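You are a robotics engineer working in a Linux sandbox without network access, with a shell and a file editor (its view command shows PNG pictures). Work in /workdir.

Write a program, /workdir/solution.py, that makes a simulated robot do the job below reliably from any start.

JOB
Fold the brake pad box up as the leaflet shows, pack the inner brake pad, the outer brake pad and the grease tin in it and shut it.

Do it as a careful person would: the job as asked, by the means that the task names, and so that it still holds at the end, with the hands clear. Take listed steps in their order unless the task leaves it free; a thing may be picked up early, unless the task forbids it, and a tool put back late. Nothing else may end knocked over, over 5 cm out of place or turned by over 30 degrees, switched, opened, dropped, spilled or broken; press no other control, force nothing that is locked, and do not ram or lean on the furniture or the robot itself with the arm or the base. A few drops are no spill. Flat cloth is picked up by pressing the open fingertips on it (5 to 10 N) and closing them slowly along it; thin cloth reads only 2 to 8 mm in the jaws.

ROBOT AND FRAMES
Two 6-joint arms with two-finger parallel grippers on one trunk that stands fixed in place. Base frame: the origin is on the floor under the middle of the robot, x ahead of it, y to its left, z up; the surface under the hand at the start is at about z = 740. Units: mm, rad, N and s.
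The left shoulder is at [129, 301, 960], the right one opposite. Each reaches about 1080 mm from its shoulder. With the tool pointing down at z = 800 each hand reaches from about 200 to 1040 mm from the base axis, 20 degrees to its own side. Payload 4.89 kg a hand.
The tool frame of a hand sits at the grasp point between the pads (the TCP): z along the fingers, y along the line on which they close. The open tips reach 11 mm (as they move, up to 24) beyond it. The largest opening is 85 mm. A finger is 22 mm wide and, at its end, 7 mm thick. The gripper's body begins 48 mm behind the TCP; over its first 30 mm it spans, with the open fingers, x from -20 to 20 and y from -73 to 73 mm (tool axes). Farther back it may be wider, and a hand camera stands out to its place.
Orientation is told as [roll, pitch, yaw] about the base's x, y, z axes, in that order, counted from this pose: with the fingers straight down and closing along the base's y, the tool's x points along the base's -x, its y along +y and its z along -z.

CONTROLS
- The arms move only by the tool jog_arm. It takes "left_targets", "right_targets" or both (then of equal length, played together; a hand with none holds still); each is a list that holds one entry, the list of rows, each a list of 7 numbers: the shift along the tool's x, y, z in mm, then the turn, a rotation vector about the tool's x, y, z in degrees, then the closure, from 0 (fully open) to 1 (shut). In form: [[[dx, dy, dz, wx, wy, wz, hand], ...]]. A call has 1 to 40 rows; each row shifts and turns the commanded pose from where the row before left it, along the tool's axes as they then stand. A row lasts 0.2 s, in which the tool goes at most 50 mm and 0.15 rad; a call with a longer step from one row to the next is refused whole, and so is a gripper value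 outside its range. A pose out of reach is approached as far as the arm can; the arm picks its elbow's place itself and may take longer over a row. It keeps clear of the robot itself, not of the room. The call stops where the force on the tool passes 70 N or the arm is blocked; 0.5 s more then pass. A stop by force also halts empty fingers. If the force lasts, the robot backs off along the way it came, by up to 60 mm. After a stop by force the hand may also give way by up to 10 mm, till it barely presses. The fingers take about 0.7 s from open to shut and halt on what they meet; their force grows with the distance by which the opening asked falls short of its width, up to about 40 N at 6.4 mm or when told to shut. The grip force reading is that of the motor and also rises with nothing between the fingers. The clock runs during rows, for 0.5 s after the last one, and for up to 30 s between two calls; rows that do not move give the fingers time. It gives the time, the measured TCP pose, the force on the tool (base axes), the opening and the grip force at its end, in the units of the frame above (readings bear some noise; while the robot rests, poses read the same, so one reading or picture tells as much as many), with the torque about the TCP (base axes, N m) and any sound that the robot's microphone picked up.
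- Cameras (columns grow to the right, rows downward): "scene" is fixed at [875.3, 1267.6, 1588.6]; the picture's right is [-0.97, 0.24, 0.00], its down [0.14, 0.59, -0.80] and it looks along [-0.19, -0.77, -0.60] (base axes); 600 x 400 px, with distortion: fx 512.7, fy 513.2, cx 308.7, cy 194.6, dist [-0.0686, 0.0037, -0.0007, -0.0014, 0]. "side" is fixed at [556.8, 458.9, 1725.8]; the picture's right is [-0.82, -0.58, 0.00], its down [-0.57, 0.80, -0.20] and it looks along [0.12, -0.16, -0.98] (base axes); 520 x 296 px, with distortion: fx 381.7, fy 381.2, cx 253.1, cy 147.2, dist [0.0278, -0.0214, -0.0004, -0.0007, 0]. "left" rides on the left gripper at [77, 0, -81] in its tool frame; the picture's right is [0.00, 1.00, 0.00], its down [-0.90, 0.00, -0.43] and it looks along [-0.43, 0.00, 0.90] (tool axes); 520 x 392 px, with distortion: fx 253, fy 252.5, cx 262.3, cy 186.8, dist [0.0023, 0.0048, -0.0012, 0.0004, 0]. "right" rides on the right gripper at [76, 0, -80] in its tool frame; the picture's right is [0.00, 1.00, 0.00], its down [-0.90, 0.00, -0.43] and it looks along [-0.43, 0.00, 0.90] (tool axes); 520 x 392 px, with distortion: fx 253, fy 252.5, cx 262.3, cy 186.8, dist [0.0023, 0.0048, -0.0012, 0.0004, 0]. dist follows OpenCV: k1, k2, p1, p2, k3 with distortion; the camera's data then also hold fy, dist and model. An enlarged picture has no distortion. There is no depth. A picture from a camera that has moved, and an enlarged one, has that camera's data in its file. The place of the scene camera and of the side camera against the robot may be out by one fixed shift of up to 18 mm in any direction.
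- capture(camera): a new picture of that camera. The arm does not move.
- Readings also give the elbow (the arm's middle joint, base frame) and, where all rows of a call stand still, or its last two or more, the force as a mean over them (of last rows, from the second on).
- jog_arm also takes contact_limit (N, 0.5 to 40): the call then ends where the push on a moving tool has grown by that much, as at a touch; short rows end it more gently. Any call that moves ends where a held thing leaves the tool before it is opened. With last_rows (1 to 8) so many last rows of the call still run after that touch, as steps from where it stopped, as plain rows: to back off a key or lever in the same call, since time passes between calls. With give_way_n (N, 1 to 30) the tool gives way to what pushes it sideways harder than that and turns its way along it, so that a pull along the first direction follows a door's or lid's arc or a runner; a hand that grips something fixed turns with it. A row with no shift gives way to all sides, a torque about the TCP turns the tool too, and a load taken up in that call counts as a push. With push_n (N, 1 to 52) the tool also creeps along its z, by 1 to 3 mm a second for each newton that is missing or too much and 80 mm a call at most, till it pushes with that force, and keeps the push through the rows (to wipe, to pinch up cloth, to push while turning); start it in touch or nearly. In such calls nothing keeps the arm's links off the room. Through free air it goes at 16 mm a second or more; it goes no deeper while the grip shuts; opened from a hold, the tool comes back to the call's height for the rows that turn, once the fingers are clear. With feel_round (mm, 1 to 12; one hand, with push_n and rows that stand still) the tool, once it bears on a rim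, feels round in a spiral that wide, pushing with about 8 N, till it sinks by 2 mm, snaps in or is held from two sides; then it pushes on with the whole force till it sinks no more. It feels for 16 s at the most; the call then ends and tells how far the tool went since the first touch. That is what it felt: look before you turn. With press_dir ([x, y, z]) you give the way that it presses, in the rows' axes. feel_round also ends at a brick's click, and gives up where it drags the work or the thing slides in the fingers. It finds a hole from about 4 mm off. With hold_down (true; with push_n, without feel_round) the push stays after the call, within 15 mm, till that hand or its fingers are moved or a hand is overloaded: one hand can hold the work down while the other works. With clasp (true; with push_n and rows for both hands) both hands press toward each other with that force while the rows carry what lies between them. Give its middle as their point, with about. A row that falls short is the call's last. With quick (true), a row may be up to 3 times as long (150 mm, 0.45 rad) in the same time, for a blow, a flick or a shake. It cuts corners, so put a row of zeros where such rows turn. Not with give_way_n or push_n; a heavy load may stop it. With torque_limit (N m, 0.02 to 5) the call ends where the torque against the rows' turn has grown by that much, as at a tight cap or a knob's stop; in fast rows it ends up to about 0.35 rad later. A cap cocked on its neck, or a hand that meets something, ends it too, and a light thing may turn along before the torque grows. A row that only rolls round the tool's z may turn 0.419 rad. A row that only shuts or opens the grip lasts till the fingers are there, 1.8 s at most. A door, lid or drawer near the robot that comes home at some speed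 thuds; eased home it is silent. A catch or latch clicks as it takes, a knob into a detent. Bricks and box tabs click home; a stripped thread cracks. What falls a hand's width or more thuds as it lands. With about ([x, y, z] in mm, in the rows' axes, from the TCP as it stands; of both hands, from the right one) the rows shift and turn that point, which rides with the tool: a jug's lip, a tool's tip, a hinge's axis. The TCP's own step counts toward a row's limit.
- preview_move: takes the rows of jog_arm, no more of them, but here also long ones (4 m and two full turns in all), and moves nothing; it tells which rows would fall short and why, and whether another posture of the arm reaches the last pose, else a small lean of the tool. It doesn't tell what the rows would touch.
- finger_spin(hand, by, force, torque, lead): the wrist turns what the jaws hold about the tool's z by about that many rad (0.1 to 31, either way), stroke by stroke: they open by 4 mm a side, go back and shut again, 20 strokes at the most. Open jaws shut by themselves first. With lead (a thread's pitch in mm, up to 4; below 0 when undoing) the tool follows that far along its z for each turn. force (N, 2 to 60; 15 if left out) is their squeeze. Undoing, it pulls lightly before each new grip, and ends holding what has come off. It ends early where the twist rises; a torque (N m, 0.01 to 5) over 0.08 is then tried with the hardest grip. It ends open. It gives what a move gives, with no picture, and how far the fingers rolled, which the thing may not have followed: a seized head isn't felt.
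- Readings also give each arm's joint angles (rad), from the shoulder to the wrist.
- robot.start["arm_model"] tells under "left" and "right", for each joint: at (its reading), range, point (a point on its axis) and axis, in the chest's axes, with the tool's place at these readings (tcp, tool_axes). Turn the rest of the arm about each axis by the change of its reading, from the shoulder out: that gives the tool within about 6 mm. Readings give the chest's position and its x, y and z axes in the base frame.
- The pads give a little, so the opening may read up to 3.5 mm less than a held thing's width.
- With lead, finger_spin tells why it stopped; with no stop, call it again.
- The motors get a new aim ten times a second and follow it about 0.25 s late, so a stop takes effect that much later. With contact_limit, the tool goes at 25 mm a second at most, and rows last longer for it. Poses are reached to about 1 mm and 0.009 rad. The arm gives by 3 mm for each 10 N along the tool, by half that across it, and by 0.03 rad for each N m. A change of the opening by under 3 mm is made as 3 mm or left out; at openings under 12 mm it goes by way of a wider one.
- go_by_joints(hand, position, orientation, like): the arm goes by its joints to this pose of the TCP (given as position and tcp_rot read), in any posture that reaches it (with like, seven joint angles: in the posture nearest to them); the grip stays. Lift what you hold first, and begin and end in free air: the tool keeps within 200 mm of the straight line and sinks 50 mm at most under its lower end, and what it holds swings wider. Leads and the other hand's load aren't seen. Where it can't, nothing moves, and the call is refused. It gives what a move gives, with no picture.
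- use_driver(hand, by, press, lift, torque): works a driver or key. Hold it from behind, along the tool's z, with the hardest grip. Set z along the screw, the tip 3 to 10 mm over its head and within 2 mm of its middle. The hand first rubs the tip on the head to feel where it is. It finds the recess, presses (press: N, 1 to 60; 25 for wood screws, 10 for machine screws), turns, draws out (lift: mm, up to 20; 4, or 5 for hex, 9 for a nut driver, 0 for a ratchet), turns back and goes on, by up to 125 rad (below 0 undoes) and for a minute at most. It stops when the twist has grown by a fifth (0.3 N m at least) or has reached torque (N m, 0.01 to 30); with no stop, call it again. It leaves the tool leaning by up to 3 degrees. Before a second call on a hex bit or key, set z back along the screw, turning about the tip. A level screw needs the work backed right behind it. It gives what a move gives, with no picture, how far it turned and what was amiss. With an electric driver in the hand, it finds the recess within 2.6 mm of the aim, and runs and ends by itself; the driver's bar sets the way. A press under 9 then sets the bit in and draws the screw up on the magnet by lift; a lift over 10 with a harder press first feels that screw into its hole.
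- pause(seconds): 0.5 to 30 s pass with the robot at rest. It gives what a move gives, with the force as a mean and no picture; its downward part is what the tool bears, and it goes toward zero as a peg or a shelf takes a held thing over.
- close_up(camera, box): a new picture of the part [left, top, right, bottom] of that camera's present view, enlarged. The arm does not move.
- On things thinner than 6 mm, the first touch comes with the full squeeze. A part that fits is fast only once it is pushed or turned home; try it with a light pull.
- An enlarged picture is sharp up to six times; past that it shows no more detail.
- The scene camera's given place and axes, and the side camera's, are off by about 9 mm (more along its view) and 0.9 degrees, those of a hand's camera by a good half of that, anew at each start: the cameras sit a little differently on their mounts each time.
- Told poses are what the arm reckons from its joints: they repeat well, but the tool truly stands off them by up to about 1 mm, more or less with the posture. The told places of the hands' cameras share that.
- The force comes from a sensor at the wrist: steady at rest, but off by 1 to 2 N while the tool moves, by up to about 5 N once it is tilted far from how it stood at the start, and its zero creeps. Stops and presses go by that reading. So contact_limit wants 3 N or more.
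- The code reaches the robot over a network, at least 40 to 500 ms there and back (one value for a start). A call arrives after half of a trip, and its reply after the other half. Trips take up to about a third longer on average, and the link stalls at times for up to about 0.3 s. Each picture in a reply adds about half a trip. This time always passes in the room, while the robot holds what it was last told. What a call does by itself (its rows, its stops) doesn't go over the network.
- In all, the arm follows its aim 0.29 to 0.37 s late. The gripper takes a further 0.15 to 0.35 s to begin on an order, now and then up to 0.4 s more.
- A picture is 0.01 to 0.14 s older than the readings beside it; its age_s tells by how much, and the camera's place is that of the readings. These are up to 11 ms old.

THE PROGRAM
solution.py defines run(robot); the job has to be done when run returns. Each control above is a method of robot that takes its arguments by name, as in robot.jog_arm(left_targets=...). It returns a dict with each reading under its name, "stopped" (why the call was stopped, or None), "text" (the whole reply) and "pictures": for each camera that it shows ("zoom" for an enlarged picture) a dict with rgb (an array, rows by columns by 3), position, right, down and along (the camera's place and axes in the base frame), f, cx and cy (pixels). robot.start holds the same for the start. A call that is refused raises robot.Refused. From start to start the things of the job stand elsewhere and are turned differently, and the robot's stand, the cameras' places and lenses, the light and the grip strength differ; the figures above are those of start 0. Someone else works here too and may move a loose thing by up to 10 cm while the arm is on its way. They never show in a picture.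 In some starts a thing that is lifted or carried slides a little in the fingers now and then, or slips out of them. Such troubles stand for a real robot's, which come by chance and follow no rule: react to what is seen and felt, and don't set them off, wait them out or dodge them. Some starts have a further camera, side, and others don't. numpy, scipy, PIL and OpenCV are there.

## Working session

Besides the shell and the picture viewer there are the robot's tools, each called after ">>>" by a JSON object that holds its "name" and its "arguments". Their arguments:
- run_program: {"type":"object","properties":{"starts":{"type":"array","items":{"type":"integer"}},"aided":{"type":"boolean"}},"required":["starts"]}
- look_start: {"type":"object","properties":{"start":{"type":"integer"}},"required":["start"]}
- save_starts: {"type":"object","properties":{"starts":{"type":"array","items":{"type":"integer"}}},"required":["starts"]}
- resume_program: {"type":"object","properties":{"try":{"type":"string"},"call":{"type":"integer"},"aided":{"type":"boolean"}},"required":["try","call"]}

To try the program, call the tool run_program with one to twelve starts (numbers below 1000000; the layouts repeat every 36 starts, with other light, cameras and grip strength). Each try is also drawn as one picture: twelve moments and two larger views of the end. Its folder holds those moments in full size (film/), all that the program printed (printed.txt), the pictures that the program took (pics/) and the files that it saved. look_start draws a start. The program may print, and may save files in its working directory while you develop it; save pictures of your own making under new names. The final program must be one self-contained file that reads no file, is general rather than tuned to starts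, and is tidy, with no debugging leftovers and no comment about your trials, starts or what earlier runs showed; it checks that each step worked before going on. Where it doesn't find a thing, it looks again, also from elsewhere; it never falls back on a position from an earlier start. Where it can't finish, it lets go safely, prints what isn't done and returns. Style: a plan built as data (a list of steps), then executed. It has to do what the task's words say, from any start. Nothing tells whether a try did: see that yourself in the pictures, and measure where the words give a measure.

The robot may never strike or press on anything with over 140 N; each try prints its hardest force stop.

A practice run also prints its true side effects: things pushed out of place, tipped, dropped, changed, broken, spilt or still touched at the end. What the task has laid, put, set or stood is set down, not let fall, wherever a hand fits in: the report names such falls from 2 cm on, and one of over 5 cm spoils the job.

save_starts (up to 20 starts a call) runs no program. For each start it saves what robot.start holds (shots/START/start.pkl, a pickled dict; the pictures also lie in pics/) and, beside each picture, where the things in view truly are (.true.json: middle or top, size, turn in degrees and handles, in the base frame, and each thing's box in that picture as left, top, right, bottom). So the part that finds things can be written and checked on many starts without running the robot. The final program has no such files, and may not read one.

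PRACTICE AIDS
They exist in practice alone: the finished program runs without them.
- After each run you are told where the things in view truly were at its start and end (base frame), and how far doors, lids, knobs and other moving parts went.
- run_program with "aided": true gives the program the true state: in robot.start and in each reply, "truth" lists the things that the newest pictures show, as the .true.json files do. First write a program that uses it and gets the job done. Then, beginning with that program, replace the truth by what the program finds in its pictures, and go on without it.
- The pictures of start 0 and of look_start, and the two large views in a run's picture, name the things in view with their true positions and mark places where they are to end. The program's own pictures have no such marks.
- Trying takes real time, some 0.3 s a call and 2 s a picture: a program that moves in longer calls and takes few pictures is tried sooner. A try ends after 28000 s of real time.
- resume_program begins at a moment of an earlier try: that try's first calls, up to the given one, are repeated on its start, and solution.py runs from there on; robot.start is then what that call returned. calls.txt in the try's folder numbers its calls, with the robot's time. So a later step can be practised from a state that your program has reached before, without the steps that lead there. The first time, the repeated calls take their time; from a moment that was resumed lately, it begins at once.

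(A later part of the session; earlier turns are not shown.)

View /workdir/tmp/a.png

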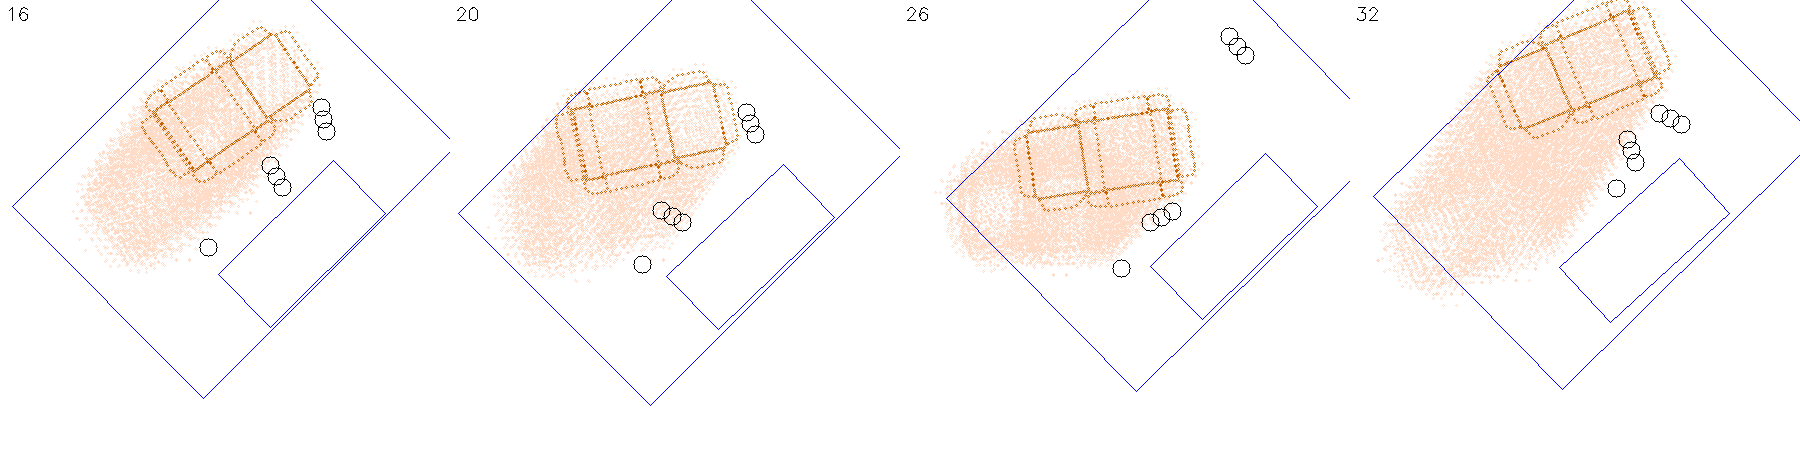

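```bash
cd /workdir; ls; wc -l src/*; cat src/a_base.py src/b_box.py
```

```text
dev
pics
runs
shots
solution.py
src
start0
tmp
  151 src/a_base.py
  115 src/b_box.py
  296 src/c_see.py
  176 src/d_folds.py
  387 src/e_plan.py
   91 src/f_arms.py
  564 src/g_job.py
 1780 total
"""Fold the brake pad box, pack the two pads and the grease tin, and shut it.

Lengths are in mm, angles in degrees. A hand's pose is (tip, R): the point where the shut
fingers end, and the tool's axes. The box frame has its origin on the table under the middle
of the box's floor, y towards the lid and z up.
"""
import contextlib
import itertools
from collections import namedtuple

import cv2
import numpy as np
from scipy.optimize import least_squares
from scipy.spatial import cKDTree
from scipy.spatial.transform import Rotation

X, Y, Z = np.eye(3)
HANDS = ('left', 'right')
OTHER = {'left': 'right', 'right': 'left'}
SIGN = {'left': 1, 'right': -1}
TOOL_DOWN = np.diag([-1., 1., -1.])
TABLE_Z = 740.
TIP = 24.
FINGER = 11.
FULL_OPENING = 85.2


class Trouble(Exception):
    """A step can't go on the way it was planned."""


# ---------------------------------------------------------------- geometry

def vec(*parts):
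    return np.array(parts, float)


def unit(v):
    return v / np.linalg.norm(v)


def sin(deg):
    return np.sin(np.radians(deg))


def cos(deg):
    return np.cos(np.radians(deg))


def heading(deg):
    return vec(cos(deg), sin(deg), 0)


def bearing(v):
    return np.degrees(np.arctan2(v[1], v[0]))


def wrap(deg):
    return (deg + 180) % 360 - 180


def spin(turn):
    """The rotation by a vector whose length is in degrees."""
    return cv2.Rodrigues(np.radians(turn))[0]


def turn_of(R):
    return np.degrees(Rotation.from_matrix(R).as_rotvec())


def tool(camera_side, lean_to=None, lean=0):
    """Axes of a tool that points down, with its x to camera_side and its wrist leant over."""
    R = np.column_stack([camera_side, np.cross(camera_side, Z), -Z])
    return spin(np.cross(Z, lean_to) * lean) @ R if lean else R


def stack(poses):
    return np.array([p[0] for p in poses]), np.array([p[1] for p in poses])


def resting_on(point, R):
    """The pose in which the lowest corner of the shut fingers touches the point."""
    return point + R[:, :2] @ (vec(FINGER, 7) * np.clip(R[2, :2] * 10, -1, 1)), R


def finger_shortfall(opening):
    """How far the fingertips stay behind the tip point at this opening."""
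    return 57 - np.sqrt(57.5 ** 2 - (37 - (FULL_OPENING - opening) / 2) ** 2)


# ---------------------------------------------------------------- the arms' shape

# Balls that cover the gripper: tool x, tool y, height over the tip, radius.
GRIPPER = np.array([
    (0, 0, 13, 13), (0, 0, 32, 15), (0, 17, 56, 18), (0, -17, 56, 18), (0, 44, 90, 20),
    (0, -44, 90, 20), (0, 0, 88, 22), (0, 28, 116, 22), (0, -28, 116, 22), (-38, 0, 127, 22),
    (82, 0, 127, 26), (52, 0, 152, 14), (0, 0, 150, 41), (0, 0, 188, 41), (0, 0, 226, 41)], float)
LINK_RADII = vec(42, 42, 42, 42, 42, 42, 42, 42, 42, 42, 44, 48, 60, 60, 60, 52, 52, 52, 52, 62)
RADII = np.concatenate([GRIPPER[:, 3], LINK_RADII])
JOINT_STIFFNESS = vec(2000, 2000, 2000, 500, 500, 500)


def gripper_balls(tips, Rs):
    return tips[:, None] + np.einsum('nij,kj->nki', Rs, GRIPPER[:, :3] * (1, 1, -1))


class Posture:
    """Where an arm's joints and links lie for a row of hand poses."""

    def __init__(self, hand, tips, Rs):
        s = SIGN[hand]
        self.z = z = Rs[:, :, 2]
        self.wrist = wrist = tips - 266 * z
        self.shoulder = shoulder = vec(60, 420 * s, 960) + 0 * tips
        out = wrist - shoulder
        radius = np.maximum(np.hypot(out[:, 0], out[:, 1]), 135)
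        pan = np.arctan2(out[:, 1], out[:, 0]) + s * np.arcsin(134 / radius)
        ahead = np.stack([np.cos(pan), np.sin(pan), 0 * pan], 1)
        self.across = across = s * np.cross(ahead, Z)
        bend = -s * np.cross(z, across)
        self.bend = bend = bend / np.linalg.norm(bend, axis=1, keepdims=True)
        self.knuckle = knuckle = wrist - 100 * bend
        far, high = ((knuckle - shoulder) * ahead).sum(1), knuckle[:, 2] - 960
        span = np.hypot(far, high)
        fold = np.arccos(np.clip((span ** 2 - 425 ** 2 - 392 ** 2) / (2 * 425 * 392), -1, 1))
        rise = np.arctan2(far, high) - np.arctan2(392 * np.sin(fold), 425 + 392 * np.cos(fold))
        self.elbow = elbow = shoulder + 425 * (np.sin(rise)[:, None] * ahead + np.cos(rise)[:, None] * Z)
        self.pan = np.degrees(pan)
        self.roll = roll = np.degrees(np.arctan2((Rs[:, :, 1] * bend).sum(1), -(Rs[:, :, 0] * bend).sum(1)))
        self.slack = np.minimum.reduce([2 * (812 - span), far - 170, 5 * (172 - abs(roll))])
        fore, upper = knuckle - 130 * across, elbow + 138 * across
        links = [wrist + 8 * z, wrist - 22 * z, wrist + 20 * bend, wrist - 50 * bend, knuckle + 20 * across,
                 knuckle - 50 * across, fore - 20 * across]
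        links += [fore + (elbow - fore) * k for k in (.15, .32, .49, .66, .83)]
        links += [elbow, elbow + 80 * across, upper + 10 * across]
        links += [upper + (shoulder - elbow) * k for k in (.2, .4, .6, .8, 1)]
        self.balls = np.concatenate([gripper_balls(tips, Rs), np.stack(links, 1)], 1)

    def compliance(self):
        """How far the tip gives for each newton, in the first of the poses."""
        z, tip = self.z[0], self.wrist[0] + 266 * self.z[0]
        axes = ((Z, self.shoulder), (self.across[0], self.shoulder), (self.across[0], self.elbow),
                (self.across[0], self.knuckle), (self.bend[0], self.wrist), (z, self.wrist))
        J = np.array([np.cross(axis, tip - point[0]) for axis, point in axes]).T
        return .85 * (J / JOINT_STIFFNESS @ J.T / 1000 + .17 * np.eye(3) + .13 * np.outer(z, z))


def gaps(a, ra, b, rb):
    """Smallest gap between each set of balls in a and the balls b."""
    d2 = (a * a).sum(-1)[..., None] + (b * b).sum(-1) - 2 * a @ b.T
    return (np.sqrt(np.maximum(d2, 0)) - ra[:, None] - rb).min((-1, -2))


# ---------------------------------------------------------------- the shapes of the box and the things

CARD = 3.
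Panel = namedtuple('Panel', 'parent hinge out outline')


def both_halves(half):
    return half + [(-x, y) for x, y in reversed(half)]


def flat_panels():
    """Every panel of the flat blank: what it hangs on, its crease and its outline."""
    panels = {
        'floor': Panel(None, (0, 0), Y, both_halves([(91.5, -74), (91.5, 74)])),
        'front wall': Panel('floor', (0, -74), -Y, both_halves([(93, -117), (93, -78), (91.5, -74)])),
        'wall top': Panel('front wall', (0, -117), -Y, both_halves([(88.5, -124), (89, -117)])),
        'inner wall': Panel('wall top', (0, -124), -Y, both_halves(
            [(32, -164), (35, -167), (65, -167), (68, -164), (85.2, -164), (88.5, -124)])),
        'back wall': Panel('floor', (0, 74), Y, both_halves([(91.5, 74), (91.5, 117)])),
        'lid': Panel('back wall', (0, 117), Y, both_halves([(87, 117), (87, 255)])),
        'flap': Panel('lid', (0, 255), Y, both_halves([(81.5, 255), (70.5, 289.5)])),
    }
    for s, name in ((-1, 'left '), (1, 'right ')):
        for part, parent, hinge, out, outline in (
                ('side', 'floor', (91.5, 0), s * X, [(91.5, -70.7), (134.5, -70.7), (134.5, 70.7), (91.5, 70.7)]),
                ('front ear', name + 'side', (0, -70.7), -Y,
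                 [(94.5, -126), (121.5, -126), (132.3, -106), (132.3, -70.7), (94.5, -70.7)]),
                ('back ear', name + 'side', (0, 70.7), Y,
                 [(94.5, 70.7), (132.3, 70.7), (132.3, 100), (122, 120), (94.5, 120)]),
                ('wing', 'lid', (87, 0), s * X, [(87, 122), (94, 124), (100, 128), (107.5, 135.5), (115.4, 148),
                                                 (121.7, 161), (121.7, 234), (87, 248)])):
            panels[name + part] = Panel(parent, (s * hinge[0], hinge[1]), out, [(s * x, y) for x, y in outline[::s]])
    return panels


PANELS = flat_panels()
FLAT = {name: 0. for name in PANELS}
SIDE_NAME = {-1: 'left ', 1: 'right '}


def rim(outline, spacing):
    """Points along a counter-clockwise outline, with its direction at each."""
    points, along = [], []
    for a, b in zip(np.array(outline, float), np.roll(outline, -1, 0)):
        n = max(1, round(np.linalg.norm(b - a) / spacing))
        points += [a + (b - a) * (i + .5) / n for i in range(n)]
        along += [unit(b - a)] * n
    return np.array(points), np.array(along)


def raised(points, z):
    points = np.asarray(points, float)
    return np.concatenate([points, np.full(points.shape[:-1] + (1,), float(z))], -1)


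def fold(angles):
    """For each panel (R, t) that takes its flat points to where they are at these crease angles."""
    frames = {'floor': (np.eye(3), np.zeros(3))}
    for name, panel in PANELS.items():
        if panel.parent:
            R, t = frames[panel.parent]
            turn, hinge = spin(vec(panel.out[1], -panel.out[0], 0) * angles[name]), vec(*panel.hinge, CARD / 2)
            frames[name] = R @ turn, R @ (hinge - turn @ hinge) + t
    return frames


def card_points(angles):
    """Points that outline the folded card in the box frame, for keeping clear of it."""
    return np.concatenate([raised(rim(PANELS[name].outline, 14)[0], CARD / 2) @ R.T + t
                           for name, (R, t) in fold(angles).items()])


class Place(namedtuple('Place', 'origin yaw')):
    """A frame that stands upright on the table."""

    @property
    def axes(self):
        c, s = cos(self.yaw), sin(self.yaw)
        return np.array([[c, -s, 0], [s, c, 0], [0, 0, 1]])

    def to_base(self, points):
        return self.origin + points @ self.axes.T

    def to_local(self, points):
        return (points - self.origin) @ self.axes

    def pose(self, local):
        return (self.to_base(local[0]), self.axes @ local[1]) + tuple(local[2:])

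    def moved(self, dx, dy, turn=0):
        return Place(self.origin + (dx, dy, 0), self.yaw + turn)


def slab(outline, low, high):
    return np.concatenate([raised(outline, low), raised(outline, high)])


def placed(parts, place, angles=None):
    """The points of each slab in the base frame; angles are those of the box's creases."""
    if angles is None:
        return [place.to_base(points) for points in parts.values()]
    return [place.to_base(parts[name] @ R.T + t) for name, (R, t) in fold(angles).items()]


THING_HEIGHT = 18.
BOX = {name: slab(panel.outline, 0, CARD) for name, panel in PANELS.items()}
RIMS = {name: np.stack([raised(points, 0), raised(points, CARD), raised(points + along, 0)], 1)
        for name, panel in PANELS.items() for points, along in [rim(panel.outline, 7)]}
PAD = {'lining': slab(both_halves([(34, -21), (43, -8), (43, 8), (34, 21)]), 0, THING_HEIGHT),
       'lugs': slab(both_halves([(54, -7), (54, 7)]), 0, 6)}
TIN = {'lid': slab([23 * heading(t)[:2] for t in range(0, 360, 15)], 0, THING_HEIGHT)}
INNER, OUTER, GREASE = 'inner brake pad', 'outer brake pad', 'grease tin'
SOLIDS = {INNER: PAD, OUTER: PAD, GREASE: TIN}
```

```bash
cd /workdir; cat src/e_plan.py
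```

```text
# ---------------------------------------------------------------- the room

def thing_balls(name, place):
    """Centres of balls of radius 25 that cover a pad or the tin."""
    return place.to_base(np.array([(x, 0, 5) for x in ((-32, 0, 32) if SOLIDS[name] is PAD else (0,))]))


def nearest(points, others):
    """Least distance from each set of points to the others."""
    return cKDTree(others).query(points)[0].min(-1)


class Room:
    """What is known of the workplace, and how far an arm keeps from everything in it."""

    def __init__(self):
        self.table = self.leaflet = self.box = None
        self.angles, self.things = dict(FLAT), {}

    def from_leaflet(self, points):
        if self.leaflet is None:
            return points[..., 2] - TABLE_Z - LEAFLET_HEIGHT
        x, y, z = np.moveaxis(self.leaflet.to_local(points), -1, 0)
        face = unit(vec(-LEAFLET_HEIGHT, LEAFLET_RIDGE))
        before = np.maximum.reduce([face[0] * y + face[1] * z, y - LEAFLET_DEPTH, z - LEAFLET_HEIGHT])
        return np.hypot(np.maximum(before, 0), np.maximum(abs(x) - LEAFLET_HALF, 0))

    def from_wall(self, points):
        """The table's edge behind the leaflet counts as a wall."""
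        if self.leaflet is None:
            return np.full(points.shape[:-1], np.inf)
        back = self.leaflet.axes[:, 1] @ self.table.axes[:, :2]
        i = np.argmax(abs(back))
        return TABLE_HALF[i] - np.sign(back[i]) * self.table.to_local(points)[..., i]

    def from_table_edge(self, points):
        return (TABLE_HALF - abs(self.table.to_local(points)[..., :2])).min(-1)

    def loose(self, but=()):
        return np.concatenate([np.zeros((1, 3))] + [thing_balls(*thing) for thing in self.things.items()
                                                    if thing[0] not in but])

    def card(self, above=-1):
        """Points on the box's card, but for those that lie lower than above."""
        if self.box is None:
            return np.zeros((1, 3))
        points = card_points(self.angles)
        return np.concatenate([np.zeros((1, 3)), self.box.to_base(points[points[:, 2] > above])])

    def margin(self, hand, tips, Rs, but=()):
        """For each pose how many mm the arm has to spare, and the balls that cover it."""
        arm = Posture(hand, tips, Rs)
        around = np.minimum(self.from_leaflet(arm.balls), self.from_wall(arm.balls)) - RADII - 10
        stand = np.maximum(arm.balls[..., 0] - 150, arm.balls[..., 2] - 820) - RADII
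        things = self.loose(but)
        low = gaps(arm.balls[:, :12], RADII[:12], things, np.full(len(things), 25.))
        return np.minimum.reduce([arm.slack, around.min(1), stand.min(1), 2 * low + 16]), arm.balls


def between(balls, others):
    """Gap from each of several arms to all of the other arm's poses."""
    return gaps(balls, RADII, others.reshape(-1, 3), np.tile(RADII, len(others)))


def from_card(balls, card):
    return gaps(balls[:, :len(GRIPPER)], GRIPPER[:, 3], card, np.zeros(len(card)))


# ---------------------------------------------------------------- routes and viewpoints

REST = {'left': (vec(380, 450, 1080), tool(-X)), 'right': (vec(380, -370, 1080), tool(-X))}
ROW_SHIFT, ROW_TURN = 45, 7.5


def unwound(hand, pose):
    """A hand's axes as a lean and a heading that runs on through the wrist's range."""
    arm, R = Posture(hand, *stack([pose])), pose[1]
    axis = np.cross(-Z, R[:, 2])
    lean = axis / max(np.linalg.norm(axis), 1e-9) * np.degrees(np.arctan2(np.linalg.norm(axis), -R[2, 2]))
    about = arm.pan[0] + 180 - arm.roll[0]
    return np.append(lean, about + wrap(bearing(spin(-lean) @ R[:, 0]) - about))


def routes(hand, start, goal):
    """Ways between two poses, as lists of poses: up, across at some height, and down."""
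    def over(pose, height):
        tip = pose[0] + max(height - pose[0][2], 0) * Z
        arm = Posture(hand, *stack([(tip, pose[1])]))
        inward = unit((arm.shoulder[0] - tip) * (1, 1, 0))
        return tip + inward * np.clip((25 - arm.slack[0]) / 2, 0, (tip[2] - pose[0][2]) / 2)
    first, last = unwound(hand, start), unwound(hand, goal)
    for height in TABLE_Z + vec(0, 70, 130, 210, 290, 360):
        up, down = over(start, height), over(goal, height)
        middle = (up + down) / 2
        aside = np.cross(unit(down - up + 1e-3), Z)
        for bend in [k * (REST[hand][0] - middle) * (1, 1, 0) for k in (0, .3, .6, 1)] + [130 * aside, -130 * aside]:
            stops = [(start[0], first), (up, first), (middle + bend, (first + last) / 2), (down, last), (goal[0], last)]
            poses = []
            for (p, a), (q, b) in zip(stops, stops[1:]):
                n = int(np.ceil(max(np.linalg.norm(q - p) / ROW_SHIFT, np.linalg.norm(b - a) / ROW_TURN) - 1e-6))
                poses += [(p + (q - p) * k, spin((a + (b - a) * k)[:3]) @ tool(heading((a + (b - a) * k)[3])))
                          for k in np.arange(1, n + 1) / max(n, 1)]
            yield poses or [goal]


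def plan_route(room, hand, start, goal, other, carried=None):
    """The shortest way that keeps clear of everything, or None. other are the other arm's balls."""
    card = room.card(6)

    def margins(poses):
        tips, Rs = stack(poses)
        spare, balls = room.margin(hand, tips, Rs, [carried])
        free = 2 * from_card(balls, card)
        if carried:
            load = np.array([thing_balls(carried, Place(tip + 12 * Z, bearing(R[:, 0]))) for tip, R in poses])
            free = np.minimum(free, 2 * nearest(load, card) - 50)
        return np.minimum.reduce([spare, free, between(balls, other[None]) - 10])

    def height_cost(poses):
        return sum(tip[2] - TABLE_Z for tip, _ in poses) / 50 if carried else 0
    least = min(margins([start, goal]).min(), 2) - 2
    ways = [(len(poses) + height_cost(poses) + (np.maximum(20 - spare, 0) ** 2).sum() / 40, poses)
            for poses in routes(hand, start, goal) for spare in [margins(poses)] if spare.min() >= least]
    return min(ways, key=lambda way: way[0])[1] if ways else None


LEANS = [(X, 0)] + [(heading(to), lean) for lean in (15, 30, 45) for to in range(0, 360, 45)]
LOOK_AXES = np.array([tool(heading(yaw), *lean) for lean in LEANS for yaw in range(0, 360, 30)])
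CAMERA_AT = vec(77, 0, -105)
CAMERA_AXES = np.array([(0, -.9, -.43), (1, 0, 0), (0, -.43, .9)])
SIGHT = unit(vec(-.19, 0, .98))


def viewpoint(room, hand, points, others, distance, cost):
    """The pose from which a hand's camera best sees the points. cost(eyes, Rs) adds to their price."""
    Rs = np.tile(LOOK_AXES, (3, 1, 1))
    far = np.repeat(distance * vec(1, 1.2, 1.5), len(LOOK_AXES))
    eyes = (points.min(0) + points.max(0)) / 2 - far[:, None] * (Rs @ SIGHT)
    tips = eyes - Rs @ CAMERA_AT
    spare, balls = room.margin(hand, tips, Rs)
    spare = np.minimum.reduce([spare, between(balls, others) - 15, from_card(balls, room.card()) - 25])
    keep = spare > 12
    if not keep.any():
        return -np.inf, None
    Rs, far, eyes, tips, spare = Rs[keep], far[keep], eyes[keep], tips[keep], spare[keep]
    rays = points - eyes[:, None]
    x, y, z = np.moveaxis(rays @ Rs @ CAMERA_AXES, -1, 0)
    inside = (abs(x) < .95 * z) & (y > -.68 * z) & (y < .13 * z)
    to_balls = others[0] - eyes[:, None]
    along = np.clip(rays @ to_balls.transpose(0, 2, 1) / (rays ** 2).sum(-1, keepdims=True), 0, 1)
    apart = (to_balls ** 2).sum(-1)[:, None] - along ** 2 * (rays ** 2).sum(-1, keepdims=True)
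    seen = inside & (apart > (RADII + 5) ** 2).all(-1)
    score = 100 * seen.mean(1) + np.minimum(spare, 30) / 2 - 40 * far / distance - cost(eyes, Rs)
    i = np.argmax(score)
    return score[i], (tips[i], Rs[i])


def angle_to(Rs, R):
    return np.degrees(np.arccos(np.clip(((Rs * R).sum((-1, -2)) - 1) / 2, -1, 1)))


def slant(rays, direction):
    return np.degrees(np.arccos(np.clip(rays @ unit(direction) / np.linalg.norm(rays, axis=-1), -1, 1)))


# ---------------------------------------------------------------- choosing hands and places

def moves_of(actions):
    return [move for action in actions
            for move in (action.moves if isinstance(action, Sweep) else [action]) if isinstance(move, Move)]


def key_poses(moves, spacing=35):
    """A thinned list of poses that stands for the moves, with the way in and out from above."""
    kept = [(moves[0].tip + 50 * Z, moves[0].R), (moves[-1].tip + 50 * Z, moves[-1].R)]
    extremes = [pick(moves, key=lambda move: move.tip[i]) for i in range(2) for pick in (min, max)]
    for apart, some in ((5, extremes), (spacing, moves)):
        for move in some:
            if min(np.linalg.norm(move.tip - tip) for tip, _ in kept) > apart:
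                kept.append(move[:2])
    return stack(kept)


PRESS_AXES = [(tool(heading(to + twist), heading(to), lean), lean / 6 + (twist > 0))
              for lean in (12, 21, 30) for to in range(0, 360, 45) for twist in (0, 45, 90, 180, 270, 315)]
ENOUGH = 25


class Chooser:
    """The ways to make one fold from these angles: which hand works, and how the other holds."""

    def __init__(self, fold_, angles):
        self.ways = []
        card = np.concatenate([card_points({**angles, **stage}) for stage in [{}] + fold_.stages])
        card = np.concatenate([-100 * Z[None], card[card[:, 2] > 8]])
        tips, Rs = stack([resting_on(vec(x, y, CARD), R) for x, y in fold_.spots for R, _ in PRESS_AXES])
        cost = np.tile([cost for _, cost in PRESS_AXES], len(fold_.spots))
        balls, radii = gripper_balls(tips, Rs), GRIPPER[:, 3]
        free = from_card(balls, card)
        for R in fold_.facings:
            actions = fold_.actions(R, angles)
            poses = key_poses(moves_of(actions))
            worker = gripper_balls(*poses).reshape(-1, 3)
            room = np.minimum(3 * free, gaps(balls, radii, worker, np.tile(radii, len(poses[0]))) + 8)
            keep = np.flatnonzero(room > 5)
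            keep = keep[np.argsort(cost[keep] - np.minimum(room[keep], ENOUGH), kind='stable')]
            self.ways.append((actions, poses, tips[keep], Rs[keep], cost[keep], room[keep]))

    def best(self, room, place, but=()):
        """(margin, working hand, its actions, the holding hand's pose in the box frame)"""
        best, top = (-np.inf, None, None, None), -np.inf
        for (actions, poses, tips, Rs, cost, free), hand in itertools.product(self.ways, HANDS):
            spare, worker = room.margin(hand, *place.pose(poses), but)
            limit = min(spare.min(), ENOUGH)
            if limit - 2 <= top:
                continue
            held, holder = room.margin(OTHER[hand], *place.pose((tips, Rs)), but)
            bound = np.minimum(np.minimum(held, free), limit)
            order = np.argsort(cost - bound, kind='stable')
            for i in range(0, len(order), 24):
                some = order[i:i + 24]
                if bound[some[0]] - cost[some[0]] <= top:
                    break
                margin = np.minimum(bound[some], between(holder[some], worker))
                k = np.argmax(margin - cost[some])
                if margin[k] - cost[some[k]] > top:
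                    top, best = margin[k] - cost[some[k]], (margin[k], hand, actions, (tips[some[k]], Rs[some[k]]))
        return best


class Shutter:
    """The two ways to share out the shutting between the hands."""
    swing = key_poses([LID_WAIT] + LID_SWING + LID_TUCK)
    tuck = key_poses([FLAP_WAIT] + FLAP_TUCK)
    ways = [(None, swing), (None, tuck)]

    def best(self, room, place, but=()):
        """(margin, the hand that swings the lid)"""
        margins = []
        for hand in HANDS:
            a, swinger = room.margin(hand, *place.pose(self.swing), but)
            b, tucker = room.margin(OTHER[hand], *place.pose(self.tuck), but)
            margins.append((min(a.min(), b.min(), between(swinger, tucker).min() + 5, ENOUGH), hand))
        return max(margins)


def footing(choosers):
    """The points of the box frame at which fingers work low over the table."""
    tips = np.concatenate([way[1][0] for chooser in choosers for way in chooser.ways])
    return tips[tips[:, 2] < 30]


def way_of_box(start, goal):
    """Places that the box passes: it slides, then it turns."""
    shift, turn = goal.origin - start.origin, wrap(goal.yaw - start.yaw)
    slid = [start.moved(*(k * shift)[:2]) for k in np.linspace(0, 1, int(np.linalg.norm(shift) / 25) + 2)]
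    return slid, [slid[-1].moved(0, 0, k * turn) for k in np.linspace(0, 1, int(abs(turn) / 5) + 2)]


def on_table(room, place, choosers):
    """How far the box, and the fingers that bear on the table, keep from its edges."""
    tips = np.concatenate([footing(choosers), raised(PANELS['floor'].outline, 0)])
    return room.from_table_edge(place.to_base(tips[tips[:, 2] < 1])).min()


def work_place(room, choosers):
    """The nearest place for the box at which all these steps are in easy reach."""
    card, order = card_points(room.angles)[::3], list(choosers)
    options = sorted((np.hypot(dx, dy) / 60 + (turn != 0) * (6 + abs(turn) / 15), dx, dy, turn)
                     for dx, dy in itertools.product(range(-560, 561, 20), repeat=2) for turn in range(-45, 46, 15))
    best, top = room.box, -np.inf
    for cost, *change in options:
        if ENOUGH - cost <= top:
            break
        place = room.box.moved(*change)
        if max(np.hypot(place.origin[0] - 60, place.origin[1] - y) for y in (420, -420)) > 960:
            continue
        margin = min(on_table(room, place, choosers) - 5, room.from_leaflet(place.to_base(card)).min() - 15, ENOUGH)
        if margin - cost <= max(top, -10) or min(room.from_leaflet(passed.to_base(card)).min()
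                                                 for passed in way_of_box(room.box, place)[1]) < 15:
            continue
        for chooser in list(order):
            margin = min(margin, chooser.best(room, place, SOLIDS)[0])
            if margin - cost <= top:
                order.insert(0, order.pop(order.index(chooser)))
                break
        else:
            best, top = place, margin - cost
    return best


SLIDE_AXES = [(tool(heading(to + twist), heading(to), lean), lean / 5 + (twist > 0))
              for lean in (8, 20, 30, 40) for to in range(0, 360, 30) for twist in (0, 90, 180, 270)]


def presses(room, hand, spots, places, but, card):
    """Ways for a hand to press on one of the spots all along the places, the best first.

    Each is (margin less cost, spot, tool axes, the arm's balls).
    """
    ways = [(spot, R, cost) for spot in spots for R, cost in SLIDE_AXES]
    margin, arms = ENOUGH, []
    for place, lift in ((places[0], 50), (places[0], 0), (places[len(places) // 2], 0), (places[-1], 0)):
        tips, Rs = stack([resting_on(place.to_base(spot) + lift * Z, R) for spot, R, _ in ways])
        spare, balls = room.margin(hand, tips, Rs, but)
        margin = np.minimum(np.minimum(margin, spare), 3 * from_card(balls, card(place)))
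        arms.append(balls)
    arms = np.stack(arms, 1)
    return sorted([(margin[i] - cost, spot, R, arms[i]) for i, (spot, R, cost) in enumerate(ways) if margin[i] > 3],
                  key=lambda way: -way[0])


def box_presses(room, places, turning, height):
    """{hand: (spot, tool axes)} for sliding the box with one hand or turning it with two."""
    standing = card_points(room.angles)
    standing = np.concatenate([-100 * Z[None], standing[standing[:, 2] > 8]])
    spots = [(0, 0)]
    if height == CARD:
        spots = [(60, 45), (-60, 45), (60, -45), (-60, -45)] + [(0, 200)] * (room.angles['lid'] < 5) if turning else [
            (0, 0), (0, 45), (0, -45)]
    ways = {hand: presses(room, hand, raised(spots, height), places, SOLIDS, lambda place: place.to_base(standing))
            for hand in HANDS}
    if turning:
        found = [(min(a[0], b[0]) + np.linalg.norm(a[1] - b[1]) / 20, {'left': a[1:3], 'right': b[1:3]})
                 for a, b in itertools.product(ways['left'][::6][:40], ways['right'][::6][:40])
                 if np.linalg.norm(a[1] - b[1]) > 140 and between(a[3], b[3]).min() > 15]
    else:
        found = [(way[0], {hand: way[1:3]}) for hand in HANDS for way in ways[hand][:1]]
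    if not found:
        raise Trouble('the box is out of reach for sliding')
    return max(found, key=lambda way: way[0])[1]


def thing_slide(room, name, keep_off, good):
    """(contacts, places) for the shortest slide of a thing away from these points to a good place."""
    thing, others, card = room.things[name], room.loose([name]), room.card()
    balls = thing_balls(name, thing)

    def free(shifts):
        moved = balls + shifts[:, None]
        return np.minimum.reduce([nearest(moved, card) - 25, nearest(moved, others) - 50,
                                  room.from_leaflet(moved).min(1) - 32, room.from_table_edge(moved).min(1) - 40])
    shifts = raised(sorted(itertools.product(range(-390, 391, 15), repeat=2), key=lambda d: np.hypot(*d))[1:], 0)
    shifts = shifts[(free(shifts) > 6) & (nearest(balls + shifts[:, None], keep_off) > 25)]
    least, standing = min(free(np.zeros((1, 3)))[0] - 3, 4), room.card(8)
    for slack in (0, 12):
        passable = (shift for shift in shifts if free(np.linspace(0, 1, 16)[:, None] * shift).min() > least - slack)
        for shift in itertools.islice((shift for shift in passable if good(thing.moved(*shift[:2]))), 30):
            places = way_of_box(thing, thing.moved(*shift[:2]))[0]
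            found = [(way[0], {hand: way[1:3]}) for hand in HANDS
                     for way in presses(room, hand, [THING_HEIGHT * Z], places, [name], lambda _: standing)[:1]]
            if found:
                return max(found, key=lambda way: way[0])[1], places
    raise Trouble(f'there is no way to slide the {name}')


# Where each thing goes in the box, and the direction across which the jaws then hold it.
BERTHS = {INNER: (vec(-49, 3, CARD), X), OUTER: (vec(49, 3, CARD), X), GREASE: (vec(0, 3, CARD), Y)}
GRASP_OPENING, CARRY_HEIGHT, CROSS_HEIGHT = 62, 30, 53
OPEN_FINGERS = np.array([(0, s * y, -z) for s in (-1, 1) for y, z in ((36, 12), (38, 32), (46, 56))], float)
DOORSTEPS = raised([(-160, -20), (160, -20), (0, -160), (-160, -110), (160, -110)], CARRY_HEIGHT)


def packing(room, name, thing, hands=HANDS):
    """(margin, hand, grasp, the pose beside the box that it is carried to, its pose in the box)"""
    berth, across = BERTHS[name]
    card, others, ways = room.card(8), room.loose([name]), []
    flat = room.card()
    for hand in hands:
        grasps = [(thing.origin - Z, tool(heading(thing.yaw + turn)))
                  for turn in range(0, 360, 180 if SOLIDS[name] is PAD else 30)]
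        tips, Rs = stack(grasps)
        spare, balls = room.margin(hand, tips, Rs, [name])
        fingers = tips[:, None] + OPEN_FINGERS @ Rs.transpose(0, 2, 1)
        spare = np.minimum.reduce([spare, room.margin(hand, tips + 45 * Z, Rs, [name])[0], 3 * from_card(balls, card),
                                   3 * (nearest(fingers, others) - 30), 3 * (nearest(fingers, flat) - 9)])
        for side, step in itertools.product((-1, 1), DOORSTEPS):
            R = tool(side * np.cross(across, Z))
            poses = [room.box.pose((tip, R)) for tip in (step, berth + CROSS_HEIGHT * Z, berth)]
            there = min(room.margin(hand, *stack(poses), SOLIDS)[0].min(), room.from_table_edge(poses[0][0]) + 10)
            worth = np.minimum(spare, min(there, ENOUGH)) - angle_to(Rs, poses[0][1]) / 40
            i = np.argmax(worth)
            ways.append((worth[i] - np.linalg.norm(poses[0][0] - thing.origin) / 50,
                         (min(spare[i], there), hand, grasps[i], (step, R), (berth, R))))
    return max(ways, key=lambda way: way[0])[1]
```

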